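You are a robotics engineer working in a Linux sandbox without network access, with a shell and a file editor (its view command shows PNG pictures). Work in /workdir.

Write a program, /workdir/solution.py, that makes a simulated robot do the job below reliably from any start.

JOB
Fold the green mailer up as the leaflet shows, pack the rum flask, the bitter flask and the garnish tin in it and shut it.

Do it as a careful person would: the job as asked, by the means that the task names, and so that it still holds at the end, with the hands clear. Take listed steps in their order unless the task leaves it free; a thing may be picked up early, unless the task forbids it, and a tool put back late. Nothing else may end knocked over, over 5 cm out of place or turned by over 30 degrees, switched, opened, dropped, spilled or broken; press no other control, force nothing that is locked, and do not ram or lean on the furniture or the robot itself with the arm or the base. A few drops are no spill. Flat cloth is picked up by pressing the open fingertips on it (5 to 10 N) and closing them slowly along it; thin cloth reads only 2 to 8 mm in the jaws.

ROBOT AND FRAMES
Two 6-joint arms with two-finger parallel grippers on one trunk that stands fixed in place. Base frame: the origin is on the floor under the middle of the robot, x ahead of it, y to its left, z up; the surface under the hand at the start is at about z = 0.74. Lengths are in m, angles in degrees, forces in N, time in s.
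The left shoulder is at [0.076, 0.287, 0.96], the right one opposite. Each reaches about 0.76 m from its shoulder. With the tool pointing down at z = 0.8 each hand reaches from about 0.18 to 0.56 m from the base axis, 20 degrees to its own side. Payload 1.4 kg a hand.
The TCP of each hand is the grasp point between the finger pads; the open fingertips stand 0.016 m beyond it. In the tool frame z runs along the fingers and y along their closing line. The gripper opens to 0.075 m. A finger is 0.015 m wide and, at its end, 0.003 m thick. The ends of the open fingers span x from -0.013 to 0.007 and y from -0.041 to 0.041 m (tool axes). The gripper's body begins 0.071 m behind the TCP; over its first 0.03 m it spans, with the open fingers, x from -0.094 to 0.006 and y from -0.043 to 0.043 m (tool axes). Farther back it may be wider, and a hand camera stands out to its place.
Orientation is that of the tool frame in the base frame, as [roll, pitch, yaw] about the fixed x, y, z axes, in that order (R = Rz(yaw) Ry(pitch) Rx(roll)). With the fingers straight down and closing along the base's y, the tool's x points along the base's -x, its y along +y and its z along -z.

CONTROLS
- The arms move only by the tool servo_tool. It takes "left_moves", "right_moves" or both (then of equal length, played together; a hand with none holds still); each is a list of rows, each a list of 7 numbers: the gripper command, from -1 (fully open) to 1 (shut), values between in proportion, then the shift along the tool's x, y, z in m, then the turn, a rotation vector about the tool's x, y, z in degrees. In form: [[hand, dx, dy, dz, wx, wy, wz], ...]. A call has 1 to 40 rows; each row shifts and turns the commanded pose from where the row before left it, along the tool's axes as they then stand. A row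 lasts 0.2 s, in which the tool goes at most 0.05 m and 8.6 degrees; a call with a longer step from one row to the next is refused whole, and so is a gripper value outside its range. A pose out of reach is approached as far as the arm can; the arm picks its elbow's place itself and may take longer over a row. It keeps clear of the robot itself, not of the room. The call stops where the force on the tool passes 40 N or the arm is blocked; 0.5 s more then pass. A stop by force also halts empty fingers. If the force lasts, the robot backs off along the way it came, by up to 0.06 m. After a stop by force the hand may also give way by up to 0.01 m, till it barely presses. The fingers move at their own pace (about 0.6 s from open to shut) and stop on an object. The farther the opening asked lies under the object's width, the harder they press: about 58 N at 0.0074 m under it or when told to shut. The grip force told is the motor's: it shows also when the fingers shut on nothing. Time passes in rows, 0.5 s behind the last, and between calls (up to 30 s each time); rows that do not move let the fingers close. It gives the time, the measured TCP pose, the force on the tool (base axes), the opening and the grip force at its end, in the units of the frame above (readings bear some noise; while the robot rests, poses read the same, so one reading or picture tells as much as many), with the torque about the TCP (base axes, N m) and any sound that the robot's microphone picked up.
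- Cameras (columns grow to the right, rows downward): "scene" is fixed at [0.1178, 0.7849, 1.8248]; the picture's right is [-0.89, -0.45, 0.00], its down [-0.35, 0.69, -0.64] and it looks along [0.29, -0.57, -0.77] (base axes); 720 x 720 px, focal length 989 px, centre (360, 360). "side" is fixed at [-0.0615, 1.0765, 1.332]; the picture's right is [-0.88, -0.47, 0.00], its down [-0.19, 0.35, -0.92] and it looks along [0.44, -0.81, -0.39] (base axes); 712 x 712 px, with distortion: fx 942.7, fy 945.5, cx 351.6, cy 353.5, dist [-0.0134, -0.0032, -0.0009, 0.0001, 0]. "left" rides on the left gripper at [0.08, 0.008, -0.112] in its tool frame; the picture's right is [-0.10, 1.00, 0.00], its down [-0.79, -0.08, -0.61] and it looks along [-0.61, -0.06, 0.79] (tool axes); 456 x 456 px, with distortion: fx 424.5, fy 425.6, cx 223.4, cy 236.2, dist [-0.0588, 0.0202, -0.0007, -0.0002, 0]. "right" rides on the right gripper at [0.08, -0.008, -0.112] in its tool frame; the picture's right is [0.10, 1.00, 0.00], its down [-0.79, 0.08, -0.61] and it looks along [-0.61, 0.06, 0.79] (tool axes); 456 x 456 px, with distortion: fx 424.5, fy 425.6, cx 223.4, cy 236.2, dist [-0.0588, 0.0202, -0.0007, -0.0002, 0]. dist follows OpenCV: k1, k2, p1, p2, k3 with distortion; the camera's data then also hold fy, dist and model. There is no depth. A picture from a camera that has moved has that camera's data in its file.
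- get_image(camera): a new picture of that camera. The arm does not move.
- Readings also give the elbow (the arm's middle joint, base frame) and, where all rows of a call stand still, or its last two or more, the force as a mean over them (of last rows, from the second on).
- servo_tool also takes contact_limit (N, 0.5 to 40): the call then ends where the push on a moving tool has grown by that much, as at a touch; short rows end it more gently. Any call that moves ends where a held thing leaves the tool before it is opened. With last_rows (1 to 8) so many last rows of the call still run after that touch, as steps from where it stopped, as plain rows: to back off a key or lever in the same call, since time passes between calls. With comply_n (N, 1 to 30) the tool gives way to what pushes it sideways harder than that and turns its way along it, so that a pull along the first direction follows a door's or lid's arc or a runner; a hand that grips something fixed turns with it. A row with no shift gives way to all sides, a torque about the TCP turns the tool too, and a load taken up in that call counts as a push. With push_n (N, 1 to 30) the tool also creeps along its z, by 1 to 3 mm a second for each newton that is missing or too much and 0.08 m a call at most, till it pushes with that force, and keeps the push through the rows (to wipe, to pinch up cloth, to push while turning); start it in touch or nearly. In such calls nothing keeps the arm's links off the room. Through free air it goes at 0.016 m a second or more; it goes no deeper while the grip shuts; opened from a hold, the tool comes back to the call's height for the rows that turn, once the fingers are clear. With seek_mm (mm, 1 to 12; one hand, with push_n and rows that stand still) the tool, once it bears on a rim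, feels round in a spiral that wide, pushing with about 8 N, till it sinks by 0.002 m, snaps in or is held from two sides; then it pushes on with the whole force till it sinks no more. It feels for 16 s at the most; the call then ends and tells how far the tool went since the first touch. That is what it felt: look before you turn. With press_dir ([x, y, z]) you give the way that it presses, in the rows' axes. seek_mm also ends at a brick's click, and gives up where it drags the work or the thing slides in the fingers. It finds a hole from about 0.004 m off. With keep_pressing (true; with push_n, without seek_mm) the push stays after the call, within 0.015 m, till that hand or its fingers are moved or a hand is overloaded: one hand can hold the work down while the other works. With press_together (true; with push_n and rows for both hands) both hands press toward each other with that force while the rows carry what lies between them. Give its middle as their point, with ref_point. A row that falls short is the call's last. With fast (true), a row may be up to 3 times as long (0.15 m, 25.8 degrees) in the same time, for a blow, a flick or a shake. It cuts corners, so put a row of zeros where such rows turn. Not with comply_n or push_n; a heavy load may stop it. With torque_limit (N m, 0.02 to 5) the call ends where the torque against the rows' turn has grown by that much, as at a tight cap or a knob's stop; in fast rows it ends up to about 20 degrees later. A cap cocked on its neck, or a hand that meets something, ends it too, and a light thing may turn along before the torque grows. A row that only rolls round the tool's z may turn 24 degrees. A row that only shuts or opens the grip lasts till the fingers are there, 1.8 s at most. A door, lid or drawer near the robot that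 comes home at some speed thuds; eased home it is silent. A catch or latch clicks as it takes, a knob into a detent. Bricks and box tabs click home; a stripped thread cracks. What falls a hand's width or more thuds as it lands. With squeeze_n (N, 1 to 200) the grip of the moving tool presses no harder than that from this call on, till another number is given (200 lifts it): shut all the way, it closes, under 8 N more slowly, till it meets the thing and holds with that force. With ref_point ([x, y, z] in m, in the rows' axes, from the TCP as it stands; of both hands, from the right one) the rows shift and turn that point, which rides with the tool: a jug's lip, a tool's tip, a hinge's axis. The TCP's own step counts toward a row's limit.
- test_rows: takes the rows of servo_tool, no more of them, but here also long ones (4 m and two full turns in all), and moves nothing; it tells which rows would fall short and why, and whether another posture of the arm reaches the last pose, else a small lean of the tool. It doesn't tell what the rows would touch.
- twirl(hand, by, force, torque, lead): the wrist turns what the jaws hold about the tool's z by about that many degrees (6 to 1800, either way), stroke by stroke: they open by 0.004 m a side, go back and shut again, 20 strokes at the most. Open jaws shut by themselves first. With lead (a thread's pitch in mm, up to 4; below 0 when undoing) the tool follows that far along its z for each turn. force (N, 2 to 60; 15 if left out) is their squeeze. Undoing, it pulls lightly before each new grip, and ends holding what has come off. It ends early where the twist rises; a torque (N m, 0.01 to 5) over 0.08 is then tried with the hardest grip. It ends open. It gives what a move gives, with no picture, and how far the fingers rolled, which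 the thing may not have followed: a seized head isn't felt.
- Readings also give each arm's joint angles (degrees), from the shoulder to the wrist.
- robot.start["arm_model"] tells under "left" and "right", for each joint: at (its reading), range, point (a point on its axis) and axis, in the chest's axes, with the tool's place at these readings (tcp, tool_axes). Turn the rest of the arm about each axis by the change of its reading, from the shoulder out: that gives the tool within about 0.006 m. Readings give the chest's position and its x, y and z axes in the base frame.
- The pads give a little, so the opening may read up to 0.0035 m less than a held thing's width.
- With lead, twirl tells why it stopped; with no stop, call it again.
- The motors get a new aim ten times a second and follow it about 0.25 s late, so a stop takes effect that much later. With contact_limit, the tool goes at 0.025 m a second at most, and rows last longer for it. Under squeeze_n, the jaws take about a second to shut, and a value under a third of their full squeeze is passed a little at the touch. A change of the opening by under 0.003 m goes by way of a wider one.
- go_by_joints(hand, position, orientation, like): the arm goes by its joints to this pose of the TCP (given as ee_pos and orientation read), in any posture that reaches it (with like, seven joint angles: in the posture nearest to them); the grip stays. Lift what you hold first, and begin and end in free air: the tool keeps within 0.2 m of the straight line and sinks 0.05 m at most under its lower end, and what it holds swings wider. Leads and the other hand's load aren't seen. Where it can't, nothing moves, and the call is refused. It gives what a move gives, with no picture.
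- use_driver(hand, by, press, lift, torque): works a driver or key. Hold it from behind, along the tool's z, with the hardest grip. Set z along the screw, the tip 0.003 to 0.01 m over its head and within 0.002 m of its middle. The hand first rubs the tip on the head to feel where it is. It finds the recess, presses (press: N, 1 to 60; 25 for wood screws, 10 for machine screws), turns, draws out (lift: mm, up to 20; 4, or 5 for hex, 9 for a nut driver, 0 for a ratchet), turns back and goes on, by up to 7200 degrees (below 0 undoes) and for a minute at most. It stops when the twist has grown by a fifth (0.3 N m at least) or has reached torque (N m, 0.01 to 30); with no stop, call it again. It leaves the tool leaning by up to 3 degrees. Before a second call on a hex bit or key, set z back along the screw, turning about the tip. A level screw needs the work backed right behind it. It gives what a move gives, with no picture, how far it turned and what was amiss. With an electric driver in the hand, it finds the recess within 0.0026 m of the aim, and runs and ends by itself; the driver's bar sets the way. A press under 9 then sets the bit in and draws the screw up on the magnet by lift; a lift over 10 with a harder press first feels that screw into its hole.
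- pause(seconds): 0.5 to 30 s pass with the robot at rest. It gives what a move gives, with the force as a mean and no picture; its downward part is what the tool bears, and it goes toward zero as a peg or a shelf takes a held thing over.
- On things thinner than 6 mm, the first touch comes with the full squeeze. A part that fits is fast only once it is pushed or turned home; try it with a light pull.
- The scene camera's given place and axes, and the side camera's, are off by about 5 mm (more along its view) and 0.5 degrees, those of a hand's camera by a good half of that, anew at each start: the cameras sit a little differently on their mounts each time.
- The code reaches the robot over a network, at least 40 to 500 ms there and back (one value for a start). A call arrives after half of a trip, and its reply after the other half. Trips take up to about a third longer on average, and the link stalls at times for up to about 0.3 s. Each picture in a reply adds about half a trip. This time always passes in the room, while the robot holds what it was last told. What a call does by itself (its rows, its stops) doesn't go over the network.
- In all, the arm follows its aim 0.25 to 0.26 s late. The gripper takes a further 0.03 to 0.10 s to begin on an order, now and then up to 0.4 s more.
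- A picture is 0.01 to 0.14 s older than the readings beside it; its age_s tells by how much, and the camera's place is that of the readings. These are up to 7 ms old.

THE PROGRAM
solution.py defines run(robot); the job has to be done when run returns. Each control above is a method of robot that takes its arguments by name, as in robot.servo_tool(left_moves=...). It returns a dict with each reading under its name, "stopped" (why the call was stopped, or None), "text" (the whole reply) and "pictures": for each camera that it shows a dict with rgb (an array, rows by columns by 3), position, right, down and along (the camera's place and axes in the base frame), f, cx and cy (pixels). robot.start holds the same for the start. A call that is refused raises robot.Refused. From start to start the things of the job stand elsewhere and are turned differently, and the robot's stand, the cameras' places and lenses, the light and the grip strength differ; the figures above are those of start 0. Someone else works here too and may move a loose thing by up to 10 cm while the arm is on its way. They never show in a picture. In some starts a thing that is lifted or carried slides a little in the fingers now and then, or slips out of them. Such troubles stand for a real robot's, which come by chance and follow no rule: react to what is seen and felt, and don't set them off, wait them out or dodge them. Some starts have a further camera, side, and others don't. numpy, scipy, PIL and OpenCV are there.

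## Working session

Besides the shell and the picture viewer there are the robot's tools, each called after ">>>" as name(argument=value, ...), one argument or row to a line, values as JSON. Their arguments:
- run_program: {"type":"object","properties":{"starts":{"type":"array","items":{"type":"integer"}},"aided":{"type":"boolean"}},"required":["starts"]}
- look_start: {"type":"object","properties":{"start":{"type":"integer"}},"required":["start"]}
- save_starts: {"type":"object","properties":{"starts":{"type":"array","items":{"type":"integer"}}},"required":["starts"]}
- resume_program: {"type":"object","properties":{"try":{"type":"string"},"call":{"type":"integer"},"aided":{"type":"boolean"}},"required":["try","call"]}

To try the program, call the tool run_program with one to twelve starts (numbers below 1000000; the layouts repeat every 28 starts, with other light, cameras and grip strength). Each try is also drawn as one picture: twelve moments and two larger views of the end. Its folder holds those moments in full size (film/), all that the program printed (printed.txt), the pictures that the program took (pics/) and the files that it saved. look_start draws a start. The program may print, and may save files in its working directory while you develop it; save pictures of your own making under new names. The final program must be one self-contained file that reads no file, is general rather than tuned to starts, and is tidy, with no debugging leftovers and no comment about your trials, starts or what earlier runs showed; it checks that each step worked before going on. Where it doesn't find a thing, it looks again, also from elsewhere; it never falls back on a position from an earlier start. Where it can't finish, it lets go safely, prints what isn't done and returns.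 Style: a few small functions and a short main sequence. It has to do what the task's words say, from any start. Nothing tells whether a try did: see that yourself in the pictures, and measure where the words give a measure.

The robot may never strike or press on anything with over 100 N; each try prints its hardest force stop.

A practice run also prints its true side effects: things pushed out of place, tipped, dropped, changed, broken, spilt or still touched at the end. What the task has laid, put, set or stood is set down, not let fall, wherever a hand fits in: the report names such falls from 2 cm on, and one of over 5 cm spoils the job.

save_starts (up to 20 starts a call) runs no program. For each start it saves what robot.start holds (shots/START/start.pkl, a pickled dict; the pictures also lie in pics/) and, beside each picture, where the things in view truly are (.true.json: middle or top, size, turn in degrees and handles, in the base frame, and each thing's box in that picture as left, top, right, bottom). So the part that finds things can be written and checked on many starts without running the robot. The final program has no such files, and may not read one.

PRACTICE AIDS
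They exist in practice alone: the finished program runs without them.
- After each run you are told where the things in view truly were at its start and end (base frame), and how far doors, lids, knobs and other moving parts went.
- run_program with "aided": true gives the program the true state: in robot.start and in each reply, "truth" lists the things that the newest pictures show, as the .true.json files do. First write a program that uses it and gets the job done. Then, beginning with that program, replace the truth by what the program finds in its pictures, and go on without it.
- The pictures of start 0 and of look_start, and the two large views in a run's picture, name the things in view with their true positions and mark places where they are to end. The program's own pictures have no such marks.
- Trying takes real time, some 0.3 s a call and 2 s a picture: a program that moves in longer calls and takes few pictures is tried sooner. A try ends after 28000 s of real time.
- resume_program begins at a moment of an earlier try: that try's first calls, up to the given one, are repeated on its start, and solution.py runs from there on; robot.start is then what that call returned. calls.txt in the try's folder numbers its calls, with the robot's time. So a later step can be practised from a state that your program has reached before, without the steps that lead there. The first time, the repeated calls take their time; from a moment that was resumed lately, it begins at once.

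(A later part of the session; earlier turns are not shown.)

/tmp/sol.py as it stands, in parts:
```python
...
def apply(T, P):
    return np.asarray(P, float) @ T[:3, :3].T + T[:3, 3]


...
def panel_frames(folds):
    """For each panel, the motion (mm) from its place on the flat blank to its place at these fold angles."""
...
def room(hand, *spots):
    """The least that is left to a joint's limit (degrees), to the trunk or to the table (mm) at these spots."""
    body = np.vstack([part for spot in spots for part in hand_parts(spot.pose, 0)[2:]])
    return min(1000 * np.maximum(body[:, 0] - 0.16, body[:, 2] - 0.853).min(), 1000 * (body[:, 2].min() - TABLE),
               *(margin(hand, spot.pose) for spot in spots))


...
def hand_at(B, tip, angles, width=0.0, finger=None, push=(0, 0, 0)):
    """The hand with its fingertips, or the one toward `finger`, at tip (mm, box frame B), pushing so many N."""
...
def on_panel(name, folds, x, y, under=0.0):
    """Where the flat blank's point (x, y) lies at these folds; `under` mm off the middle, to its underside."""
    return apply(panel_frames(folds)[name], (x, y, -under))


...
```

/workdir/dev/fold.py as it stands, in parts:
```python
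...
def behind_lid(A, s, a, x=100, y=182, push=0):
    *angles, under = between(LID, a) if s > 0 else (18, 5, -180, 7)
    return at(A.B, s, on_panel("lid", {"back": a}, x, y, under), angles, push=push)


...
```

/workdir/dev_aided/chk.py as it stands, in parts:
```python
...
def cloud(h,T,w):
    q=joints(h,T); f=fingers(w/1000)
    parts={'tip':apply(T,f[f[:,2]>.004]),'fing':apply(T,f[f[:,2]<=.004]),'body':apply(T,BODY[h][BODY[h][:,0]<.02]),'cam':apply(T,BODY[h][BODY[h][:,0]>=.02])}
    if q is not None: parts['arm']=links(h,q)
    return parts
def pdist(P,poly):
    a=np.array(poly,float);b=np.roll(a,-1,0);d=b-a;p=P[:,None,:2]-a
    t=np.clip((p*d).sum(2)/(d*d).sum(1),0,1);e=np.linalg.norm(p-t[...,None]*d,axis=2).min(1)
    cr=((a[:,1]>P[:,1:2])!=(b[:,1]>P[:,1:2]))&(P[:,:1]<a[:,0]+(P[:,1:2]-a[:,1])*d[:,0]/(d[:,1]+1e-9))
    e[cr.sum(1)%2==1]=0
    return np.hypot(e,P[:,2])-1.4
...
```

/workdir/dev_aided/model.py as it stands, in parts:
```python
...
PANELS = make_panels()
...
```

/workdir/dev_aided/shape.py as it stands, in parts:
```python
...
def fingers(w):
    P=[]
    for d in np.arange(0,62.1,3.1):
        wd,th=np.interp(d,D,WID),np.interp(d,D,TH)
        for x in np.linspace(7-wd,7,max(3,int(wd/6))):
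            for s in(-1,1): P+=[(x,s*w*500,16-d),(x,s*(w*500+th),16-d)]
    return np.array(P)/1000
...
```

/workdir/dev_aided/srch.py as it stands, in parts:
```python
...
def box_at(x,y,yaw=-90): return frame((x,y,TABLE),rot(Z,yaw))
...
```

```bash
cd /workdir; grep -h "overbend_back:10[23]" runs/06[0-7]_start*/log.txt | cut -c1-150 | head -60; ls runs/067_start6 runs/067_start6/film
```

```text
#212 overbend_back:103 r[71 85 66]e[-1 -1 0]F[5 -8 3]w0.0 bk=95 lbkE=-33 rbkE=-32 box[-1 -3 0|0 0 0] 
#205 overbend_back:103 r[73 85 63]e[1 0 -2]F[-3 3 -1]w0.1 bk=95 lid=2 lbkE=-34 rbkE=-32 box[0 -3 0|0 0 0] 
#229 overbend_back:103 r[72 85 66]e[0 0 0]F[-5 7 -1]w0.0 bk=97 lid=12 lbkE=-32 rbkE=-30 
#264 overbend_back:103 r[73 84 65]e[1 -1 -1]F[6 -9 2]w0.1 bk=95 lbkE=-33 rbkE=-31 box[-2 -3 0|0 0 0] 
#223 overbend_back:102 r[70 12 57]e[-2 3 5]F[-4 7 -1]w0.0 bk=131 rwing=2 box[1 -3 0|0 0 0] 
#224 overbend_back:103 r[71 2 26]e[-1 6 -8]F[4 1 21]w0.0 bk=148 lbkE=-26 rbkE=-26 box[1 -3 0|-1 0 0] 
#251 overbend_back:102 r[70 13 55]e[-2 4 3]F[-6 8 -2]w0.1 bk=132 lid=2 box[13 17 0|0 0 -2] 
#252 overbend_back:103 r[70 0 28]e[-2 5 -6]F[0 0 20]w0.1 bk=148 lbkE=-25 rbkE=-25 box[13 17 0|0 0 -2] 
#361 overbend_back:102 r[69 12 60]e[-3 3 7]F[5 -6 2]w0.2 
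#362 overbend_back:103 r[88 -12 7]e[16 -7 -27]F[6 -7 -4]w0.2 fr=50 stopped in row 8 (right hand): the force on the tool passed its limit at 40 N (the 
#382 overbend_back:102 r[65 10 79]e[-7 1 27]F[8 -2 13]w0.1 lbkE=-6 rbkE=-5 
#383 overbend_back:103 r[78 -9 29]e[6 -4 -5]F[2 0 20]w0.1 lid=27 lbkE=-33 rbkE=-33 
#387 overbend_back:102 r[69 11 56]e[-3 2 4]F[5 -4 1]w0.0 bk=133 lid=-2 rwing=-3 
#388 overbend_back:103 r[69 3 29]e[-3 8 -5]F[1 0 20]w0.0 bk=148 lbkE=-26 rbkE=-26 
#234 overbend_back:102 r[69 12 55]e[-3 4 3]F[4 -5 2]w0.0 bk=132 lid=2 rwing=2 
#235 overbend_back:103 r[69 0 30]e[-3 5 -4]F[0 -1 21]w0.0 bk=148 lbkE=-26 rbkE=-26 
#224 overbend_back:102 r[67 8 75]e[-5 -1 22]F[7 -2 12]w0.0 lbkE=-6 rbkE=-5 box[-4 -3 0|0 0 0] 
#225 overbend_back:103 r[79 -13 29]e[7 -8 -5]F[3 -1 22]w0.0 lbkE=-32 rbkE=-32 box[-4 -3 0|0 0 0] 
#254 overbend_back:102 r[69 16 54]e[-3 7 2]F[5 -4 1]w0.0 bk=130 box[0 -3 0|0 0 0] 
#255 overbend_back:103 r[68 2 29]e[-4 7 -5]F[-1 -1 20]w0.0 bk=148 lbkE=-25 rbkE=-25 box[0 -4 0|-1 0 0] 
#327 overbend_back:102 r[69 18 56]e[-3 9 3]F[4 -5 2]w0.0 bk=127 ltop=2 box[2 8 0|0 0 0] 
#328 overbend_back:103 r[68 1 29]e[-4 6 -5]F[0 -1 21]w0.0 bk=148 lbkE=-25 rbkE=-25 box[2 7 0|0 0 0] 
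#232 overbend_back:102 r[70 17 55]e[-2 8 3]F[4 -3 2]w0.0 bk=129 ltop=2 
#233 overbend_back:103 r[69 2 29]e[-3 7 -5]F[0 -1 20]w0.0 bk=148 lbkE=-25 rbkE=-25 
#251 overbend_back:102 r[72 13 50]e[0 4 -2]F[-5 9 -1]w0.2 bk=133 rwing=-1 
#252 overbend_back:103 r[69 1 30]e[-3 6 -4]F[2 1 20]w0.2 bk=148 lbkE=-26 rbkE=-26 
#282 overbend_back:102 r[70 15 54]e[-2 6 1]F[-6 12 -2]w0.0 bk=134 
#283 overbend_back:103 r[70 1 30]e[-2 6 -4]F[-1 3 21]w0.0 bk=149 lbkE=-27 rbkE=-27 
#260 overbend_back:102 r[71 14 54]e[-1 5 2]F[-4 8 0]w0.1 bk=122 box[-1 -5 0|0 0 0] 
#261 overbend_back:103 r[70 0 30]e[-2 5 -4]F[-1 2 21]w0.1 bk=148 lbkE=-25 rbkE=-25 box[-1 -6 0|0 0 0] 
#241 overbend_back:102 r[78 4 54]e[6 -5 2]F[3 4 2]w0.1 bk=131 ltop=2 box[-7 -11 0|-2 0 -2] 
#242 overbend_back:103 r[91 12 1]e[19 17 -33]F[-1 6 10]w0.1 bk=93 box[-6 -33 0|-1 0 -10] 
#285 overbend_back:102 r[84 9 64]e[12 0 12]F[17 9 10]w0.0 lfrE=5 lbkE=-8 louter=5 rbkE=-5 rwing=-3 box[-5 -11 0|0 0 -3] 
#286 overbend_back:103 r[92 12 1]e[20 17 -33]F[4 1 11]w0.0 bk=103 lfrE=1 lbkE=-0 louter=-0 rbkE=-0 rwing=-9 box[-9 -31 0|-1 0 -10] 
#332 overbend_back:102 r[73 9 51]e[1 0 -2]F[-3 7 0]w0.3 bk=61 rwing=-15 
#333 overbend_back:103 r[91 4 3]e[19 9 -31]F[4 0 12]w0.3 bk=53 rbkE=-2 
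#354 overbend_back:102 r[73 9 51]e[1 0 -1]F[-3 6 -1]w0.0 
#355 overbend_back:103 r[91 1 3]e[19 6 -31]F[3 -2 12]w0.0 
#376 overbend_back:102 r[72 9 52]e[0 0 0]F[-6 10 -2]w0.1 
#377 overbend_back:103 r[91 2 3]e[19 7 -31]F[4 -1 13]w0.1 
#327 overbend_back:102 r[86 8 61]e[14 -1 9]F[19 9 11]w0.1 lbkE=-5 louter=3 ltop=2 rbkE=-2 rwing=8 router=-2 box[-4 -3 0|0 0 0] 
#328 overbend_back:103 r[95 -15 44]e[23 -10 10]F[2 -3 6]w0.1 louter=-0 rbkE=-0 rwing=2 router=0 box[-11 -11 0|0 0 -2] stopped in row 14 (right hand): 
#374 overbend_back:102 r[71 15 51]e[-1 6 -1]F[-4 6 -1]w0.0 bk=134 lid=-30 rwing=33 
#375 overbend_back:103 r[89 17 1]e[17 22 -33]F[1 7 10]w0.0 bk=88 rbkE=2 box[0 -29 0|-1 0 -8] 
#455 overbend_back:102 r[71 27 56]e[-1 18 4]F[2 1 3]w0.1 bk=65 rwing=33 
#456 overbend_back:103 r[72 -5 32]e[0 0 -2]F[4 -5 27]w0.1 bk=78 rbkE=93 
#478 overbend_back:102 r[71 8 54]e[-1 -1 2]F[3 -6 1]w0.1 
#479 overbend_back:103 r[73 -10 32]e[1 -5 -2]F[2 -6 28]w0.1 bk=77 rbkE=95 
#500 overbend_back:102 r[72 9 54]e[0 1 2]F[-4 6 -1]w0.3 
#501 overbend_back:103 r[74 -10 32]e[2 -5 -2]F[4 -6 27]w0.3 bk=77 rbkE=94 
#522 overbend_back:102 r[72 7 53]e[0 -2 1]F[-3 7 0]w0.1 fr=50 
#523 overbend_back:103 r[74 -10 32]e[2 -5 -2]F[4 -6 27]w0.1 bk=77 rbkE=94 
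#216 overbend_back:102 r[70 16 55]e[-2 7 3]F[-3 6 1]w0.0 bk=130 ltop=2 rwing=-1 box[-1 -3 0|0 0 0] 
#217 overbend_back:103 r[70 -1 32]e[-2 4 -2]F[1 -1 21]w0.0 bk=148 lbkE=-26 rbkE=-26 box[-1 -3 0|0 0 0] 
runs/067_start6:
calls.txt
film
film.png
log.txt
pics
printed.txt
solution.py
state.pkl

runs/067_start6/film:
00_0s.png
01_137s.png
02_210s.png
03_350s.png
04_436s.png
05_556s.png
06_672s.png
07_792s.png
08_848s.png
09_936s.png
10_1004s.png
11_1076s.png
```

```bash
cd /workdir; cat dev/chk.py dev/shape.py; cat > /tmp/ob.py <<'E'
import sys;sys.path[:0]=['/workdir/dev','/workdir']
from srch import *
from fold import *
def depth(spot,a):
    # signed height of the hand's points over the outer side of the back/lid/wing/ear plane, within outlines
    F=panel_frames({'back':a});out={}
    C=cloud('right',spot.pose,0)
    for n in('back','lid','right wing','right back ear'):
        for k,v in C.items():
            p=apply(inv(F[n]),v*1000);d=pdist(p*[1,1,0],PANELS[n][3])
            if k in('tip',): continue
            s=np.maximum(d,-p[:,2]-1.4);i=s.argmin();out[n,k]=(s[i],p[i])
    return out
for a in(75,85,90,100,105,110,120,136,143,150):
    o=depth(behind_lid(type('A',(),{'B':np.eye(4)}),1,a,72,126),a)
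    print(a,'; '.join('%s/%s %.0f %s'%(*k,v[0],v[1].round()) for k,v in sorted(o.items(),key=lambda kv:kv[1][0])[:3]))
E
python3 /tmp/ob.py
```

```text
import cv2
from model import *
from shape import *
from scipy.spatial import cKDTree
def cloud(h,T,w):
    q=joints(h,T); f=fingers(w/1000)
    parts={'tip':apply(T,f[f[:,2]>.004]),'fing':apply(T,f[f[:,2]<=.004]),'body':apply(T,BODY[h][BODY[h][:,0]<.02]),'cam':apply(T,BODY[h][BODY[h][:,0]>=.02])}
    if q is not None: parts['arm']=links(h,q)
    return parts
def pdist(P,poly):
    a=np.array(poly,float);b=np.roll(a,-1,0);d=b-a;p=P[:,None,:2]-a
    t=np.clip((p*d).sum(2)/(d*d).sum(1),0,1);e=np.linalg.norm(p-t[...,None]*d,axis=2).min(1)
    cr=((a[:,1]>P[:,1:2])!=(b[:,1]>P[:,1:2]))&(P[:,:1]<a[:,0]+(P[:,1:2]-a[:,1])*d[:,0]/(d[:,1]+1e-9))
    e[cr.sum(1)%2==1]=0
    return np.hypot(e,P[:,2])-1.4
def clear(h,T,w,B,folds,other=None,lim=8,skip=()):
    out=[];F=panel_frames(folds);C=cloud(h,T,w)
    for part,P in C.items():
        P=apply(np.linalg.inv(B),P)*1000
        if part!='tip':
            if P[:,2].min()<lim: out.append((P[:,2].min(),part,'table'))
        for n,(_,_,_,poly) in PANELS.items():
            if n in skip or (part=='tip' and n=='base'): continue
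            d=pdist(apply(np.linalg.inv(F[n]),P),poly).min()
            if d<lim: out.append((d,part,n))
    if other:
        O=cloud(*other);tree=cKDTree(np.vstack(list(O.values())))
        for part,P in C.items():
            d=tree.query(P)[0].min()*1000
            if d<lim+15: out.append((d,part,'HAND'))
    return ' '.join('%s/%s:%.0f'%(a,b.replace('left ','l').replace('right ','r').replace(' ',''),d) for d,a,b in sorted(out))
def draw(hands,B,folds,views=((0,0),(90,0),(0,89)),size=420,k=.85,c=(0,0,90)):
    ims=[]
    for az,el in views:
        im=np.full((size,size,3),255,np.uint8);R=rot(X,el)@rot(Z,-az)
        pr=lambda P:(((np.asarray(P)-c)@R.T)[:,[0,2]]*[k,-k]+size/2).astype(np.int32)
        for (h,T,w),col in zip(hands,((200,80,0),(0,0,200),(0,150,200),(150,0,150))):
            for P in cloud(h,T,w).values():
                u=pr(apply(np.linalg.inv(B),P)*1000);u=u[((u>=0)&(u<size)).all(1)];im[u[:,1],u[:,0]]=col
        for n,F in panel_frames(folds).items(): cv2.polylines(im,[pr(apply(F,np.c_[PANELS[n][3],np.zeros(len(PANELS[n][3]))]))],True,(0,130,0),1)
        ims.append(im)
    return np.hstack(ims)

def trunk(P):
    return 1000*min(np.maximum(P[:,0]-.163,P[:,2]-.853).min(),np.maximum(np.hypot(P[:,0]-.06,abs(P[:,1])-.3)-.07,P[:,2]-.97).min())
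import numpy as np
from kin import *
def box(x,y,z,s=.008):
    g=[np.linspace(a,b,max(2,int(abs(b-a)/s)+2)) for a,b in (x,y,z)]
    P=np.stack(np.meshgrid(*g,indexing='ij'),-1).reshape(-1,3)
    lo,hi=P.min(0),P.max(0); return P[((P==lo)|(P==hi)).any(1)]
def cyl(a,b,r,s=.012):
    a,b=np.array(a,float),np.array(b,float);z=unit(b-a);R=axes(z,X if abs(z[0])<.9 else Y)
    t=np.linspace(0,2*np.pi,max(6,int(6.3*r/s)),endpoint=False);c=np.c_[np.cos(t),np.sin(t),0*t]@R.T
    return np.vstack([a+(b-a)*u+c*r for u in np.linspace(0,1,max(2,int(np.linalg.norm(b-a)/s)+1))]+[a+c*r/2,b+c*r/2])
D=[0,11,23,34,45,55,62];WID=[10,24,35,45,60,79,95];TH=np.interp(D,[0,20,40,62],[2,5,11,20])
def fingers(w):
    P=[]
    for d in np.arange(0,62.1,3.1):
        wd,th=np.interp(d,D,WID),np.interp(d,D,TH)
        for x in np.linspace(7-wd,7,max(3,int(wd/6))):
            for s in(-1,1): P+=[(x,s*w*500,16-d),(x,s*(w*500+th),16-d)]
    return np.array(P)/1000
def body(h):
    s=SIDE[h]
    return np.vstack([box((-.088,.006),(-.043,.043),(-.046,-.071)),cyl((-.044,0,-.071),(-.044,0,-.195),.03),cyl((-.014,0,-.125),(.08,.008*s,-.125),.006),box((.066,.098),(.008*s-.014,.008*s+.014),(-.104,-.135))])
BODY={h:body(h) for h in SIDE}
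def links(h,q):
    F=chain(h,q)
    return np.vstack([apply(F[3],cyl((0,0,-.074),(.085,0,-.074),.03)),apply(F[3],cyl((0,-.035,0),(0,.035,0),.032)),apply(F[3],cyl((.06,0,-.074),(.03,0,0),.025)),apply(F[2],cyl((0,0,.06),(.245,0,.06),.03,.02)),apply(F[2],cyl((0,-.04,0),(0,.04,0),.045,.02)),apply(F[1],cyl((0,0,0),(0,0,.264),.035,.02))])
75 right wing/fing -1 [108. 151.   0.]; right wing/body -1 [111. 190.   2.]; lid/fing 2 [ 91. 137.  -4.]
85 right wing/body -1 [113. 183.   2.]; right wing/fing 1 [120. 170.  -2.]; lid/fing 3 [ 82. 134.  -5.]
90 right wing/body -1 [108. 192.  -1.]; lid/fing 3 [ 82. 134.  -5.]; right wing/fing 4 [ 82. 134.  -5.]
100 lid/fing 3 [ 81. 136.  -5.]; right wing/fing 4 [ 83. 133.  -5.]; back/fing 9 [ 85. 130.  -6.]
105 lid/fing 4 [ 81. 137.  -5.]; right wing/fing 4 [ 83. 134.  -5.]; back/fing 10 [ 85. 130.  -6.]
110 lid/fing 4 [ 80. 137.  -5.]; right wing/fing 4 [ 83. 134.  -5.]; back/fing 10 [ 85. 131.  -6.]
120 lid/fing 5 [ 85. 131.  -6.]; right wing/fing 5 [ 85. 131.  -6.]; back/fing 10 [ 85. 131.  -6.]
136 lid/fing 5 [ 85. 130.  -6.]; right wing/fing 5 [ 85. 130.  -6.]; back/fing 9 [ 85. 130.  -6.]
143 lid/fing 5 [ 85. 130.  -6.]; right wing/fing 5 [ 85. 130.  -6.]; back/fing 9 [ 85. 130.  -6.]
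150 lid/fing 5 [ 85. 129.  -6.]; right wing/fing 5 [ 85. 129.  -6.]; back/fing 9 [ 85. 129.  -6.]
```

```bash
cd /workdir; cat > /tmp/ob2.py <<'E'
import sys;sys.path[:0]=['/workdir/dev','/workdir']
from srch import *
from fold import *
Bs=[box_at(.40,.21),box_at(.40,.255),box_at(.412,.267),box_at(.388,.198)]
f0=fingers(0);b0=BODY['right']
def rate2(a,x,y,ang):
    F=panel_frames({'back':a});Fi=inv(F['lid'])
    T=hand_at(np.eye(4),on_panel('lid',{'back':a},x,y,0),ang).pose
    f=apply(Fi,apply(T,f0)*1000);k=(f[:,0]<148)&(f[:,1]<225)
    under=f[k,2].max()+1.4;c=f[k][f[k,2].argmax()]
    if under>14: return -99,under,0,0,c
    b=apply(Fi,apply(T,b0)*1000)-Z*under
    cl=min(np.maximum(pdist(b*[1,1,0],PANELS[n][3]),-b[:,2]-1.4).min() for n in('lid','right wing','right back ear','flap'))
    m=min(room('right',hand_at(B,on_panel('lid',{'back':a},x,y,under),ang)) for B in Bs)
    return min(cl,m*1.5),under,cl,m,c
for a in(68,76,85,95,105):
  for x,y in((72,126),(80,126)):
    r=sorted(((rate2(a,x,y,g),g) for g in itertools.product(range(35,81,5),range(0,46,5),range(-110,-19,10))),key=lambda v:-v[0][0])[:3]
    print(a,x,y,*['%s u%.0f cl%.0f m%.0f %s;'%(g,v[1],v[2],v[3],v[4][:2].round()) for v,g in r])
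E
time python3 /tmp/ob2.py
```

```text
Traceback (most recent call last):
  File "/tmp/ob2.py", line 5, in <module>
    f0=fingers(0);b0=BODY['right']
                     ~~~~^^^^^^^^^
TypeError: tuple indices must be integers or slices, not str

real	0m1.736s
user	0m1.402s
sys	0m0.206s
```

```bash
cd /workdir; sed -i "s/b0=BODY\['right'\]/import shape;b0=shape.BODY['right']/" /tmp/ob2.py; time python3 /tmp/ob2.py
```

```text
68 72 126 (75, 10, -90) u14 cl-1 m-0 [127. 160.]; (80, 15, -80) u13 cl-1 m2 [130. 154.]; (75, 5, -100) u13 cl-1 m-2 [127. 160.];
68 80 126 (70, 10, -100) u11 cl-1 m1 [131. 165.]; (75, 10, -90) u14 cl-1 m5 [135. 160.]; (80, 15, -80) u13 cl-1 m4 [138. 154.];
76 72 126 (75, 25, -80) u6 cl4 m2 [ 73. 124.]; (70, 10, -100) u10 cl2 m6 [137. 129.]; (70, 15, -90) u6 cl1 m3 [ 73. 124.];
76 80 126 (70, 0, -110) u14 cl4 m6 [144. 128.]; (70, 10, -100) u10 cl4 m6 [145. 129.]; (65, 10, -110) u14 cl5 m3 [143. 136.];
85 72 126 (80, 45, -50) u6 cl8 m8 [ 72. 128.]; (75, 35, -60) u6 cl8 m5 [ 72. 128.]; (80, 35, -60) u6 cl6 m11 [ 72. 128.];
85 80 126 (75, 35, -60) u6 cl8 m7 [ 80. 128.]; (80, 45, -50) u6 cl8 m9 [ 80. 128.]; (65, 10, -110) u12 cl8 m8 [143. 138.];
95 72 126 (75, 45, -40) u6 cl13 m8 [ 73. 128.]; (75, 35, -50) u6 cl11 m11 [ 72. 128.]; (70, 25, -60) u6 cl11 m8 [ 72. 128.];
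95 80 126 (75, 45, -40) u6 cl13 m10 [ 81. 128.]; (70, 30, -60) u6 cl11 m7 [ 81. 125.]; (75, 35, -50) u6 cl11 m13 [ 80. 128.];
105 72 126 (75, 45, -30) u6 cl14 m13 [ 73. 128.]; (70, 30, -50) u6 cl14 m11 [ 74. 125.]; (70, 35, -40) u6 cl16 m9 [ 73. 128.];
105 80 126 (70, 35, -40) u6 cl16 m11 [ 81. 128.]; (65, 20, -60) u6 cl14 m11 [ 82. 125.]; (75, 45, -30) u6 cl14 m15 [ 81. 128.];
real	3m37.532s
user	3m30.895s
sys	0m0.527s
```

```bash
cd /workdir; awk '/== stage 3/,/== end/' runs/067_start0/log.txt | cut -c1-200 | grep -v "^#.*release\|pinch:10[2-4]" | head -70
```

```text
== stage 3 crease the tuck flap call 98 t 226
#99 pinch:98 l[35 -90 61]e[0 -3 2]F[2 -3 1]w74.4 
  look pinch:99 v3 n680 sh0.97 err[-0.4 0.8 -0.2] fr:25>25(1)/25
#106 pinch:106 l[36 -83 29]e[1 0 -2]F[0 0 9]w19.8 fr=54 
#107 pinch:108 l[38 -61 37]e[3 -3 -5]F[0 -2 2]w2.4 fr=89 box[1 -6 1|0 0 0] 
#108 pinch:114 l[38 -62 35]e[3 -4 -2]F[-1 0 16]w2.4 box[1 -5 0|0 0 0] 
#109 pinch:117 l[37 -61 36]e[2 -4 -1]F[0 -4 5]w2.4 box[1 -5 0|0 0 0] 
  look pinch:118 v3 n596 sh0.97 err[0.3 2.2 -0.2]
#113 bring:169 l[33 -55 37]e[-2 3 1]F[-3 1 2]w2.4 fr=86 box[0 6 1|-1 0 -1] 
  look release:131 v3 n623 sh0.92 err[1.0 -1.0 -0.5] fr:48>46(1)/47
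#119 pinch:98 l[-36 -86 74]e[-1 1 -1]F[4 -1 -2]w50.7 
  look pinch:99 v3 n606 sh0.92 err[1.8 0.1 -0.4] fr:46>45(1)/47
#126 pinch:106 l[-36 -77 23]e[-1 5 -5]F[2 -2 0]w19.2 fr=62 
#127 pinch:108 l[-35 -55 33]e[0 3 -5]F[1 -2 -1]w2.3 fr=85 bk=3 box[-1 3 3|-3 0 0] 
#128 pinch:114 l[-34 -55 27]e[1 2 -6]F[-2 1 1]w2.3 bk=1 box[0 5 0|0 0 0] 
#129 pinch:114 l[-35 -55 25]e[0 2 -2]F[-2 0 10]w2.3 fr=87 box[0 5 0|0 0 0] 
#130 pinch:117 l[-35 -55 26]e[0 2 -1]F[-1 0 1]w2.3 box[0 5 0|0 0 0] 
  look pinch:118 v3 n521 sh0.91 err[0.5 -0.2 -0.3]
#134 bring:169 l[-36 -56 27]e[-1 4 1]F[-1 1 2]w2.3 fr=85 box[-1 6 0|0 0 0] 
  look release:131 v3 n610 sh0.92 err[1.7 -0.9 -0.4] fr:48>46(1)/47
#140 pinch:98 l[-37 -87 74]e[-2 0 -1]F[3 -2 -1]w50.4 
  look pinch:99 v3 n606 sh0.93 err[1.8 0.8 -0.4] fr:46>46(1)/47
#147 pinch:106 l[-35 -77 22]e[0 5 -4]F[1 -2 1]w20.4 fr=60 
#148 pinch:108 l[-35 -56 34]e[0 2 -5]F[0 0 0]w2.1 fr=85 bk=3 box[-2 2 3|-3 0 0] 
#149 pinch:114 l[-35 -56 28]e[0 2 -6]F[4 -1 1]w2.1 fr=86 bk=1 box[-1 5 1|-1 0 1] 
#150 pinch:114 l[-35 -55 25]e[0 2 -3]F[-1 0 8]w2.1 box[-1 5 0|0 0 1] 
#151 pinch:114 l[-35 -56 24]e[0 2 -1]F[0 0 13]w2.1 box[-1 5 0|0 0 1] 
#152 pinch:117 l[-35 -56 25]e[0 1 1]F[0 1 6]w2.1 box[-1 5 0|0 0 1] 
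  look pinch:118 v3 n537 sh0.87 err[1.1 -0.4 -0.4]
#156 bring:169 l[-37 -55 26]e[-2 6 0]F[-4 2 2]w2.1 box[-2 7 0|0 0 0] 
  look release:131 v3 n604 sh0.93 err[1.4 -0.7 -0.4] fr:48>46(1)/48
#162 pinch:98 l[-37 -84 75]e[-2 3 0]F[3 0 0]w51.1 
  look pinch:99 v3 n598 sh0.95 err[1.8 1.1 -0.3] fr:46>46(1)/48
#169 pinch:106 l[-36 -77 23]e[-1 5 -4]F[-1 1 1]w19.3 fr=62 stopped in row 7 (left hand): the held thing left the tool; the commanded pose is now the measured one
#172 pinch:106 l[-36 -77 23]e[-1 5 -4]F[-3 1 1]w19.3 
#173 pinch:108 l[-35 -67 31]e[0 -8 -7]F[-2 2 -1]w7.3 fr=77 box[0 -1 2|-2 0 0] stopped in row 6 (left hand): the held thing left the tool; the commanded pose is now the measured one
#176 pinch:108 l[-35 -56 34]e[0 2 -4]F[3 -3 0]w2.2 fr=85 bk=3 box[-1 3 4|-3 0 1] 
#177 pinch:114 l[-34 -56 29]e[1 1 -5]F[0 0 2]w2.2 bk=1 box[0 4 2|-1 0 1] 
#178 pinch:114 l[-34 -56 26]e[1 1 -3]F[3 -1 6]w2.2 fr=87 box[0 4 0|0 0 1] 
#179 pinch:114 l[-35 -56 24]e[0 2 -1]F[-3 1 13]w2.2 box[0 4 0|0 0 1] 
#180 pinch:117 l[-35 -56 26]e[0 1 0]F[-4 1 4]w2.2 box[0 4 0|0 0 1] 
  look pinch:118 v3 n515 sh0.86 err[1.1 -0.2 -0.4]
#184 bring:169 l[-36 -57 27]e[1 3 2]F[-1 1 2]w2.2 fr=85 box[0 6 0|0 0 0] 
  look release:131 v3 n610 sh0.92 err[1.7 -0.4 -0.4] fr:48>47(1)/48
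#190 pinch:98 l[-36 -86 75]e[-1 1 -1]F[1 -1 -1]w49.8 
  look pinch:99 v3 n611 sh0.95 err[2.1 0.9 -0.4] fr:47>47(1)/48
#197 pinch:106 l[-35 -77 23]e[0 5 -4]F[2 -2 0]w19.9 fr=60 
#198 pinch:108 l[-35 -56 34]e[0 3 -4]F[2 -2 0]w2.0 fr=85 bk=3 box[-2 3 4|-3 0 0] 
#199 pinch:114 l[-35 -56 29]e[0 2 -5]F[-2 1 1]w2.0 bk=1 box[-2 4 1|-1 0 1] 
#200 pinch:114 l[-35 -56 26]e[0 2 -3]F[0 0 7]w2.0 fr=87 box[-2 4 0|0 0 1] 
#201 pinch:114 l[-36 -56 25]e[-1 2 -1]F[0 0 13]w2.0 box[-2 4 0|0 0 1] 
#202 pinch:117 l[-36 -56 26]e[-1 1 1]F[4 -2 3]w1.8 box[-2 4 0|0 0 1] 
  look pinch:118 v3 n527 sh0.90 err[1.3 -0.4 -0.4]
#206 bring:169 l[-35 -56 28]e[0 4 2]F[-1 2 2]w2.1 fr=85 box[-1 6 1|-1 0 0] 
  look release:131 v3 n604 sh0.92 err[1.6 -0.1 -0.5] fr:48>46(1)/48
#212 pinch:98 l[-35 -86 73]e[0 0 -2]F[5 -3 0]w51.0 
  look pinch:99 v3 n602 sh0.94 err[2.0 1.0 -0.4] fr:46>46(1)/48
#219 pinch:106 l[-35 -77 23]e[0 5 -4]F[1 -1 -1]w22.9 fr=60 stopped in row 7 (left hand): the held thing left the tool; the commanded pose is now the measured one
#222 pinch:106 l[-35 -75 24]e[0 7 -3]F[-1 0 2]w20.5 fr=57 box[-2 7 0|0 0 0] 
#223 pinch:108 l[-36 -56 34]e[-1 2 -4]F[3 -2 -1]w2.2 fr=86 box[-3 3 2|-2 0 0] 
#224 pinch:114 l[-36 -56 29]e[-1 2 -5]F[2 -1 4]w2.2 box[-3 5 0|0 0 1] 
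#225 pinch:114 l[-36 -55 28]e[-1 2 -1]F[2 -1 13]w2.2 box[-3 5 0|0 0 1] 
#226 pinch:117 l[-36 -56 29]e[-1 1 0]F[-2 0 4]w2.2 box[-3 5 0|0 0 1] 
  look pinch:118 v3 n514 sh0.90 err[1.0 -0.3 -0.5]
#230 bring:169 l[-34 -56 30]e[0 5 1]F[0 1 0]w2.2 box[-1 7 0|0 0 1] 
  look release:131 v3 n612 sh0.93 err[1.6 -0.2 -0.5] fr:48>46(1)/48
TROUBLE 3 the mailer cannot be brought into reach
== end 3 call 236
```

```bash
cd /workdir; awk '/== stage 15/,/== end/' runs/067_start13/log.txt | cut -c1-200 | grep  "fold_wing\|== \|While" | head -40; echo; awk '/== stage 15/,/== stage 17/' runs/067_start1/log.txt | cut -c1-200 | grep  "fold_wing\|== \|While" | head -40
```

```text
== stage 15 fold the right wing call 598 t 1175
#612 fold_wing:224 r[194 46 141]e[1 1 1]F[-2 -8 0]w0.0 box[8 7 -1|0 0 -1] 
#613 fold_wing:225 r[128 86 122]e[1 1 2]F[1 3 1]w0.0 box[8 8 0|0 0 0] 
#614 fold_wing:226 r[45 70 124]e[-2 -2 1]F[0 -1 2]w0.0 lid=-6 rwing=172 box[7 9 0|0 0 1] 
#615 fold_wing:228 r[102 26 128]e[0 0 1]F[-1 -6 1]w0.0 rwing=91 box[7 9 0|0 0 1] 
#616 fold_wing:229 r[152 18 135]e[0 2 -1]F[0 3 -2]w0.0 box[7 9 0|0 0 1] 
#617 fold_wing:230 r[330 -281 185]e[-2 0 0]F[1 1 1]w75.1 lid=-1 box[7 9 0|0 0 0] 
  look fold_wing:231 v3 n492 sh0.84 err[-7.0 -7.3 0.7] bk:86>85(1)/84 lid:-3>-3(2)/-1 flap:-4>-6(3)/? !lbkE:96>96(2)/90 !lwing:0>0(1)/18 !linner:90>90(2)/95 rwing:92>98(4)/? !rinner:90>90(2)/95
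== stage 16 fold the left wing call 621 t 1218
#641 fold_wing:224 l[-193 42 143]e[0 0 1]F[-3 3 0]w0.1 box[6 8 -1|0 0 0] 
#642 fold_wing:225 l[-127 81 122]e[0 -1 0]F[0 -2 0]w0.1 box[6 8 -1|0 0 -1] 
#643 fold_wing:226 l[-47 65 122]e[-1 -4 -2]F[-1 -1 1]w0.1 lwing=20 box[6 8 0|0 0 -1] 
#644 fold_wing:228 l[-103 21 123]e[0 -1 -2]F[0 1 -3]w0.1 box[6 8 0|0 0 -1] 
#645 fold_wing:229 l[-153 11 132]e[-1 -2 -3]F[0 1 -2]w0.1 box[6 8 0|0 0 -1] 
#646 fold_wing:230 l[-345 60 184]e[1 0 0]F[0 1 0]w74.8 bk=86 box[6 8 0|0 0 0] 
  look fold_wing:231 v3 n524 sh0.89 err[-5.3 -8.1 0.2] bk:84>86(1)/86 lid:-0>-1(1)/-1 flap:-6>-6(2)/? lwing:92>19(5)/? !linner:90>90(2)/95 !rwing:98>97(1)/91 !router:99>98(1)/90 !rtop:90>90(1)/84 !rin
#650 fold_wing:224 l[-193 42 141]e[0 -1 -1]F[-2 1 -2]w0.0 box[5 8 -1|0 0 0] 
#651 fold_wing:225 l[-129 83 121]e[-1 0 -1]F[-2 3 -1]w0.0 box[5 8 -1|0 0 -1] 
#652 fold_wing:226 l[-47 66 121]e[0 -4 -2]F[0 -1 2]w0.0 lid=-3 lwing=25 box[5 8 0|0 0 -1] 
#653 fold_wing:228 l[-102 21 122]e[0 -2 -3]F[1 1 -2]w0.0 box[5 8 0|0 0 -1] 
#654 fold_wing:229 l[-154 12 131]e[-2 -1 -5]F[-2 3 -1]w0.0 box[5 8 0|0 0 -1] 
#655 fold_wing:230 l[-346 58 185]e[0 -2 1]F[0 -1 0]w75.1 lid=-1 box[5 8 0|0 0 0] 
  look fold_wing:231 v3 n517 sh0.91 err[-5.2 -8.2 0.3] bk:86>86(1)/86 lid:-1>-1(1)/-1 flap:-6>-5(2)/? lwing:92>22(4)/? !linner:90>90(2)/95 !rwing:98>97(1)/91 !router:99>98(1)/90 !rtop:90>90(1)/84 !rin
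#659 fold_wing:224 l[-194 42 142]e[-2 -1 0]F[-2 1 0]w0.1 box[5 8 0|0 0 0] 
#660 fold_wing:225 l[-128 83 121]e[-1 0 -1]F[-3 5 -1]w0.1 box[5 8 -1|0 0 -1] 
#661 fold_wing:226 l[-46 67 121]e[0 -3 -3]F[-1 -2 0]w0.1 lid=-4 box[5 8 0|0 0 -1] 
#662 fold_wing:228 l[-102 22 124]e[0 -1 -1]F[2 0 -1]w0.1 box[5 8 0|0 0 -1] 
#663 fold_wing:229 l[-155 11 132]e[-3 -2 -4]F[-1 0 -3]w0.1 box[5 8 0|0 0 -1] 
#664 fold_wing:230 l[-346 59 184]e[0 -1 0]F[1 0 2]w74.7 lid=-1 box[5 8 0|0 0 0] 
  look fold_wing:231 v3 n533 sh0.91 err[-5.5 -8.0 0.4] bk:86>86(1)/86 lid:-1>-1(1)/-1 flap:-5>-5(2)/? lwing:92>21(5)/? !linner:90>90(2)/95 !rwing:98>97(1)/91 !router:99>98(1)/90 !rtop:90>90(1)/84 !rin
#668 fold_wing:224 l[-193 42 141]e[0 -1 -1]F[-3 4 -1]w0.0 box[5 8 0|0 0 0] 
#669 fold_wing:225 l[-127 84 121]e[0 1 0]F[-2 4 -1]w0.0 box[6 8 -1|0 0 -1] 
#670 fold_wing:226 l[-46 67 121]e[0 -3 -3]F[1 0 -1]w0.0 lid=-4 box[6 8 0|0 0 -1] 
#671 fold_wing:228 l[-104 22 124]e[-1 -2 -2]F[1 1 -2]w0.0 box[6 8 0|0 0 -1] 
#672 fold_wing:229 l[-154 12 133]e[-2 -1 -2]F[-2 1 -1]w0.0 box[6 8 0|0 0 -1] 
#673 fold_wing:230 l[-346 59 185]e[0 0 0]F[2 -1 -2]w75.1 lid=-1 box[6 8 0|0 0 0] 
  look fold_wing:231 v3 n517 sh0.93 err[-5.3 -8.2 0.3] bk:86>86(1)/86 lid:-1>-1(1)/-1 flap:-5>-4(2)/? lwing:92>20(5)/? !linner:90>90(2)/95 !rwing:98>97(1)/91 !router:99>98(1)/90 !rtop:90>90(1)/84 !rin
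#677 fold_wing:224 l[-193 43 141]e[-1 0 -1]F[-2 1 0]w0.0 box[5 8 -1|0 0 0] 
#678 fold_wing:225 l[-128 83 120]e[-1 0 -1]F[-1 3 0]w0.0 box[5 8 -1|0 0 -1] 
#679 fold_wing:226 l[-46 66 121]e[0 -3 -2]F[0 -2 2]w0.0 lid=-4 box[5 8 0|0 0 -1] 

== stage 15 fold the right wing call 534 t 1241
#548 fold_wing:224 r[191 41 146]e[-1 0 3]F[1 0 1]w0.0 
#549 fold_wing:225 r[128 81 123]e[0 0 1]F[1 6 0]w0.0 
#550 fold_wing:226 r[43 62 125]e[-3 -5 1]F[0 -2 1]w0.0 lid=-6 ltop=92 rwing=21 rtop=92 
#551 fold_wing:228 r[101 21 125]e[-1 -1 1]F[-1 -4 1]w0.0 
#552 fold_wing:229 r[151 10 133]e[-1 -1 -1]F[-1 -3 -2]w0.0 bk=89 
#553 fold_wing:230 r[322 -287 188]e[-1 -1 3]F[-1 -1 0]w74.9 lid=-1 
  look fold_wing:231 v3 n394 sh0.91 err[1.0 0.7 0.6] bk:87>87(2)/89 lid:1>1(2)/-1 flap:-0>-1(2)/? !lbkE:94>94(1)/90 rwing:92>23(2)/?
#557 fold_wing:224 r[192 42 143]e[0 1 1]F[1 1 2]w0.0 
#558 fold_wing:225 r[126 82 121]e[-1 1 -1]F[-1 -8 -1]w0.0 
#559 fold_wing:226 r[44 66 124]e[-2 -2 0]F[2 -1 2]w0.0 lid=-5 
#560 fold_wing:228 r[101 22 126]e[-1 1 2]F[-2 -6 1]w0.0 
#561 fold_wing:229 r[150 10 133]e[-2 -1 -1]F[-1 0 -2]w0.0 bk=86 
#562 fold_wing:230 r[323 -287 184]e[1 0 -1]F[1 2 1]w74.9 lid=-1 
  look fold_wing:231 v3 n405 sh0.93 err[0.0 0.1 0.6] bk:87>85(1)/86 lid:1>0(2)/-1 flap:-1>-1(2)/? !lbkE:94>94(1)/90 rwing:92>22(2)/?
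#566 fold_wing:224 r[192 41 145]e[-1 -1 3]F[2 6 0]w0.0 
#567 fold_wing:225 r[129 83 123]e[2 1 1]F[0 2 0]w0.0 
#568 fold_wing:226 r[45 64 121]e[-1 -4 -3]F[1 -4 1]w0.0 lid=-7 rwing=168 
#569 fold_wing:228 r[101 23 126]e[-1 1 1]F[0 -4 0]w0.0 rwing=89 
#570 fold_wing:229 r[152 13 135]e[0 1 1]F[0 4 -2]w0.0 bk=84 
#571 fold_wing:230 r[322 -287 186]e[0 1 1]F[1 1 0]w74.3 lid=-1 
  look fold_wing:231 v3 n397 sh0.95 err[-1.2 0.0 0.5] bk:85>86(1)/84 lid:0>-4(2)/-1 flap:-1>-0(2)/? !lbkE:94>94(1)/90 rwing:92>91(3)/?
== stage 16 fold the left wing call 575 t 1339
#596 fold_wing:224 l[-192 42 142]e[1 -2 1]F[1 -3 0]w0.0 box[-3 -1 0|0 0 0] 
#597 fold_wing:225 l[-128 85 120]e[-1 1 -1]F[-1 3 -1]w0.0 box[-3 0 -1|0 0 -1] 
#598 fold_wing:226 l[-47 65 120]e[0 -4 -3]F[-1 -2 2]w0.0 lid=-5 lwing=172 
#599 fold_wing:228 l[-101 24 124]e[1 0 -1]F[2 -1 -2]w0.0 lwing=93 linner=88 rinner=88 
#600 fold_wing:229 l[-152 14 134]e[0 0 -1]F[0 0 -2]w0.0 
#601 fold_wing:230 l[-350 58 186]e[0 0 1]F[-1 1 -1]w75.1 lid=-1 
  look fold_wing:231 v3 n273 sh0.90 err[2.8 0.4 -0.2] bk:85>84(1)/84 lid:-1>-1(1)/-1 flap:-0>-0(2)/? lwing:92>92(5)/? !router:98>98(1)/90
== stage 17 fold the tuck flap call 605 t 1397
```

```bash
cd /workdir; head -5 runs/067_start13/log.txt | cut -c1-220; grep -o "look [a-z_]*:[0-9]* v[0-9] n[0-9]* sh[0-9.]* err\[[^]]*\]" runs/067_start13/log.txt | awk 'NR%5==1' | head -20; for s in 1 2 8 18; do grep -h "fold_wing:226" runs/067_start$s/log.txt | cut -c1-140; done; grep -h "fold_wing:22[0-9] .*wing=" runs/06[0-6]*/log.txt | grep -v "wing=9\|wing=8" | cut -c1-140 | head -30
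```

```text
moved [ 0.  0. -0. -0.  0.  0.] 0.99 426 [12, 12]
adjust [ 0.3 -5.   8.9  0.   0.2] [ 0.2 -0.2 -0.1  5.1  1.6 -0.7  0.2 -0.  -0.1  2.6  0.9  3.2 10.  -1.5 -3.9] [ 0.2  0.1 -0.6  1.   0.1  2.   0.3 -0.2 -0.1 -0.8 -2.1  1.  -6.9  1.3 -2. ] rms 0.77
world [0. 0. 0. 0. 0. 0.] 132.5
#58  l[-111 529 184]e[-1 -1 -1]F[-2 -3 -1]w75.0 
== stage 1 find the goods call 59 t 143
look ratchet:30 v3 n711 sh0.98 err[-4.6 8.6 0.4]
look ratchet:43 v3 n652 sh0.98 err[-5.0 7.8 0.2]
look pinch:118 v3 n562 sh0.91 err[-10.5 2.9 0.0]
look pinch:99 v3 n648 sh0.90 err[-9.2 3.0 0.1]
look release:131 v3 n657 sh0.91 err[-9.8 1.4 0.1]
look raise_back:70 v3 n321 sh0.93 err[-10.9 2.1 0.0]
look overbend_back:97 v3 n1021 sh0.95 err[-1.8 -8.5 0.2]
look fold_ear:133 v3 n638 sh0.94 err[-3.4 -9.5 0.2]
look pinch:99 v3 n684 sh0.89 err[0.1 -9.9 0.0]
look lift_side:173 v3 n414 sh0.78 err[1.4 -8.9 0.0]
look release:131 v3 n550 sh0.91 err[-2.8 -9.7 -0.2]
look pinch:118 v3 n473 sh0.86 err[-8.3 -7.4 0.8]
look fold_wing:231 v3 n524 sh0.89 err[-5.3 -8.1 0.2]
#550 fold_wing:226 r[43 62 125]e[-3 -5 1]F[0 -2 1]w0.0 lid=-6 ltop=92 rwing=21 rtop=92 
#559 fold_wing:226 r[44 66 124]e[-2 -2 0]F[2 -1 2]w0.0 lid=-5 
#568 fold_wing:226 r[45 64 121]e[-1 -4 -3]F[1 -4 1]w0.0 lid=-7 rwing=168 
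#598 fold_wing:226 l[-47 65 120]e[0 -4 -3]F[-1 -2 2]w0.0 lid=-5 lwing=172 
#565 fold_wing:226 r[46 60 124]e[0 -5 1]F[1 -1 2]w0.0 lid=-6 rwing=172 
#592 fold_wing:226 l[-46 62 120]e[0 -7 -4]F[1 -1 2]w0.0 lid=-6 lwing=172 box[-4 1 0|1 0 -1] 
#490 fold_wing:226 r[63 86 134]e[17 18 11]F[10 2 4]w0.3 fr=88 rwing=56 box[-7 7 0|0 0 5] 
#499 fold_wing:226 r[59 79 131]e[13 13 7]F[10 -1 6]w0.2 lid=10 rwing=53 box[-5 5 0|0 0 4] 
#508 fold_wing:226 r[49 69 124]e[3 2 0]F[3 -1 2]w0.2 lid=-1 rwing=162 box[-6 7 0|0 0 4] 
#535 fold_wing:226 l[-47 59 120]e[-1 -6 -4]F[-2 -2 1]w0.1 lid=-1 lwing=172 ltop=89 box[-4 1 0|0 0 0] 
#510 fold_wing:226 r[45 60 121]e[-1 -3 -3]F[1 0 1]w0.0 lid=-6 rwing=172 
#539 fold_wing:226 l[-45 68 120]e[1 -6 -3]F[-1 -1 1]w0.0 lid=-6 lwing=172 box[1 3 1|1 1 -1] 
```

```bash
cd /workdir; awk '/== stage 14/,/== end/' runs/067_start19/log.txt | cut -c1-180 | grep  "pull\|spot\|== \|While\|TROUB" | head -40; echo; awk '/== stage 14/,/== end/' runs/067_start23/log.txt | cut -c1-180 | grep  "pull\|spot\|== \|While\|TROUB\|fetch" | head -30
```

```text
== stage 14 pack the goods call 433 t 963
spot -55 0.72 [ 0.739 -0.108  0.75 ] -0.38
spot 55 0.78 [ 0.648 -0.105  0.75 ] -0.43
spot 0 0.86 [ 0.554 -0.111  0.75 ] 0.85
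spot 0 0.71 [ 0.556 -0.115  0.75 ] -0.28
spot -55 0.72 [ 0.739 -0.108  0.75 ] -0.36
spot 55 0.78 [ 0.648 -0.105  0.75 ] -0.43
#479 pull:61 r[387 123 66]e[0 0 1]F[-2 -9 0]w0.0 
#480 pull:62 r[394 133 19]e[0 0 1]F[-1 -4 1]w0.0 
#481 pull:63 r[366 92 25]e[3 7 7]F[2 4 1]w0.0 
#482 pull:64 r[370 93 88]e[0 -2 -2]F[0 2 -1]w0.0 
spot -55 0.72 [ 0.739 -0.108  0.75 ] -0.37
spot 55 0.72 [ 0.619 -0.105  0.75 ] -0.39
spot 55 0.7 [ 0.617 -0.107  0.75 ] -0.78
spot -55 0.72 [ 0.739 -0.108  0.75 ] -0.43
#503 pull:61 r[433 201 65]e[0 -1 0]F[-3 -10 2]w0.0 
#504 pull:62 r[441 219 33]e[3 6 15]F[-3 -11 6]w0.0 
#505 pull:63 r[365 72 16]e[0 -2 -2]F[0 3 -3]w0.0 
#506 pull:64 r[370 83 89]e[0 -2 -1]F[0 3 -3]w0.0 
spot -55 0.73 [ 0.746 -0.107  0.75 ] -0.45
#510 pull:61 r[436 206 66]e[1 -3 1]F[-3 -12 2]w0.0 
#511 pull:62 r[443 219 23]e[1 0 5]F[-3 -11 3]w0.0 
#512 pull:63 r[367 78 15]e[0 -2 -3]F[1 3 -2]w0.0 
#513 pull:64 r[373 89 89]e[0 -2 -1]F[-1 1 -2]w0.0 
spot -55 0.73 [ 0.749 -0.107  0.75 ] -0.31
#517 pull:61 r[437 209 65]e[0 -2 0]F[-2 -3 3]w0.5 
#518 pull:62 r[445 227 35]e[2 5 17]F[-4 -11 6]w0.4 
#519 pull:63 r[362 71 16]e[-2 -3 -2]F[2 3 -2]w0.5 
#520 pull:64 r[368 83 89]e[-1 -2 -1]F[1 6 -4]w0.5 
spot -55 0.75 [ 0.754 -0.106  0.75 ] -0.41
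#524 pull:61 r[438 216 68]e[-1 0 3]F[-2 -10 2]w0.0 
#525 pull:62 r[449 241 63]e[4 15 45]F[-2 -5 8]w0.0 
#526 pull:63 r[364 77 15]e[-1 -2 -3]F[1 2 -3]w0.0 
#527 pull:64 r[369 88 90]e[-2 -2 0]F[1 3 -3]w0.0 
spot -55 0.75 [ 0.76  -0.105  0.75 ] -0.38
#531 pull:61 r[439 222 69]e[-2 0 4]F[-3 -11 3]w0.0 
#532 pull:62 r[446 236 35]e[0 4 17]F[-3 -10 5]w0.0 
#533 pull:63 r[362 74 17]e[-1 -2 -1]F[1 3 -2]w0.0 
#534 pull:64 r[368 85 89]e[-1 -2 -1]F[0 4 -3]w0.0 
spot -55 0.76 [ 0.766 -0.104  0.75 ] -0.4

== stage 14 pack the goods call 445 t 939
spot -55 0.72 [ 0.396 -0.168  0.75 ] 0.83
spot 55 0.81 [ 0.482 -0.136  0.75 ] 0.9
spot 0 0.87 [ 0.566 -0.097  0.75 ] 0.63
#477 fetch:70 r[316 -161 88]e[0 0 1]F[-1 -2 0]w74.8 box[-1 -5 0|0 0 0] 
spot -55 0.5 [ 0.397 -0.166  0.75 ] 0.71
#479 fetch:72 r[287 -155 47]e[0 -1 2]F[3 3 -1]w63.8 box[-1 -5 0|0 0 0] 
#480 fetch:73 r[273 -153 14]e[0 0 0]F[1 0 4]w63.8 box[-1 -4 0|0 0 0] 
#481 fetch:74 r[273 -152 14]e[-1 0 0]F[1 1 2]w41.4 box[-1 -4 0|0 0 0] 
#482 fetch:75 r[296 -158 68]e[-1 -1 -2]F[0 0 -2]w41.4 box[-1 -5 0|0 0 0] 
spot 55 0.82 [ 0.482 -0.136  0.75 ] 0.88
spot 0 0.87 [ 0.566 -0.097  0.75 ] 0.62
#494 fetch:70 r[331 -74 86]e[1 0 0]F[-2 -2 0]w74.6 box[-2 -4 0|0 0 -1] 
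spot 55 0.74 [ 0.483 -0.134  0.75 ] 0.67
#496 fetch:72 r[301 -66 47]e[-2 -2 2]F[0 0 2]w63.4 box[-2 -4 0|0 0 -1] 
#497 fetch:73 r[289 -62 16]e[0 0 2]F[0 -2 1]w63.4 box[-3 -4 0|0 0 -1] 
#498 fetch:74 r[289 -62 15]e[0 0 1]F[0 0 1]w41.7 box[-3 -4 0|0 0 -1] 
#499 fetch:75 r[312 -68 70]e[0 0 0]F[-1 1 -3]w41.7 box[-2 -4 0|0 0 -1] 
spot 0 0.87 [ 0.566 -0.097  0.75 ] 0.63
#511 fetch:70 r[275 31 90]e[-2 7 0]F[2 -8 -1]w74.5 box[-2 -4 0|0 0 -1] 
spot 0 0.81 [ 0.602 -0.11   0.75 ] 0.01
While trying to pack the goods: the garnish tin has moved.
spot 0 0.87 [ 0.566 -0.097  0.75 ] 0.63
#527 fetch:70 r[276 28 89]e[0 6 -1]F[2 -10 -2]w74.5 box[-3 -5 0|0 0 -1] 
spot 0 0.85 [ 0.594 -0.104  0.75 ] 0.0
While trying to pack the goods: the garnish tin has moved.
spot 0 0.87 [ 0.566 -0.097  0.75 ] 0.62
#543 fetch:70 r[276 30 89]e[0 7 -1]F[2 -9 -1]w74.5 box[-2 -4 0|0 0 -1] 
spot 0 0.8 [ 0.602 -0.11   0.75 ] 0.03
While trying to pack the goods: the garnish tin has moved.
```

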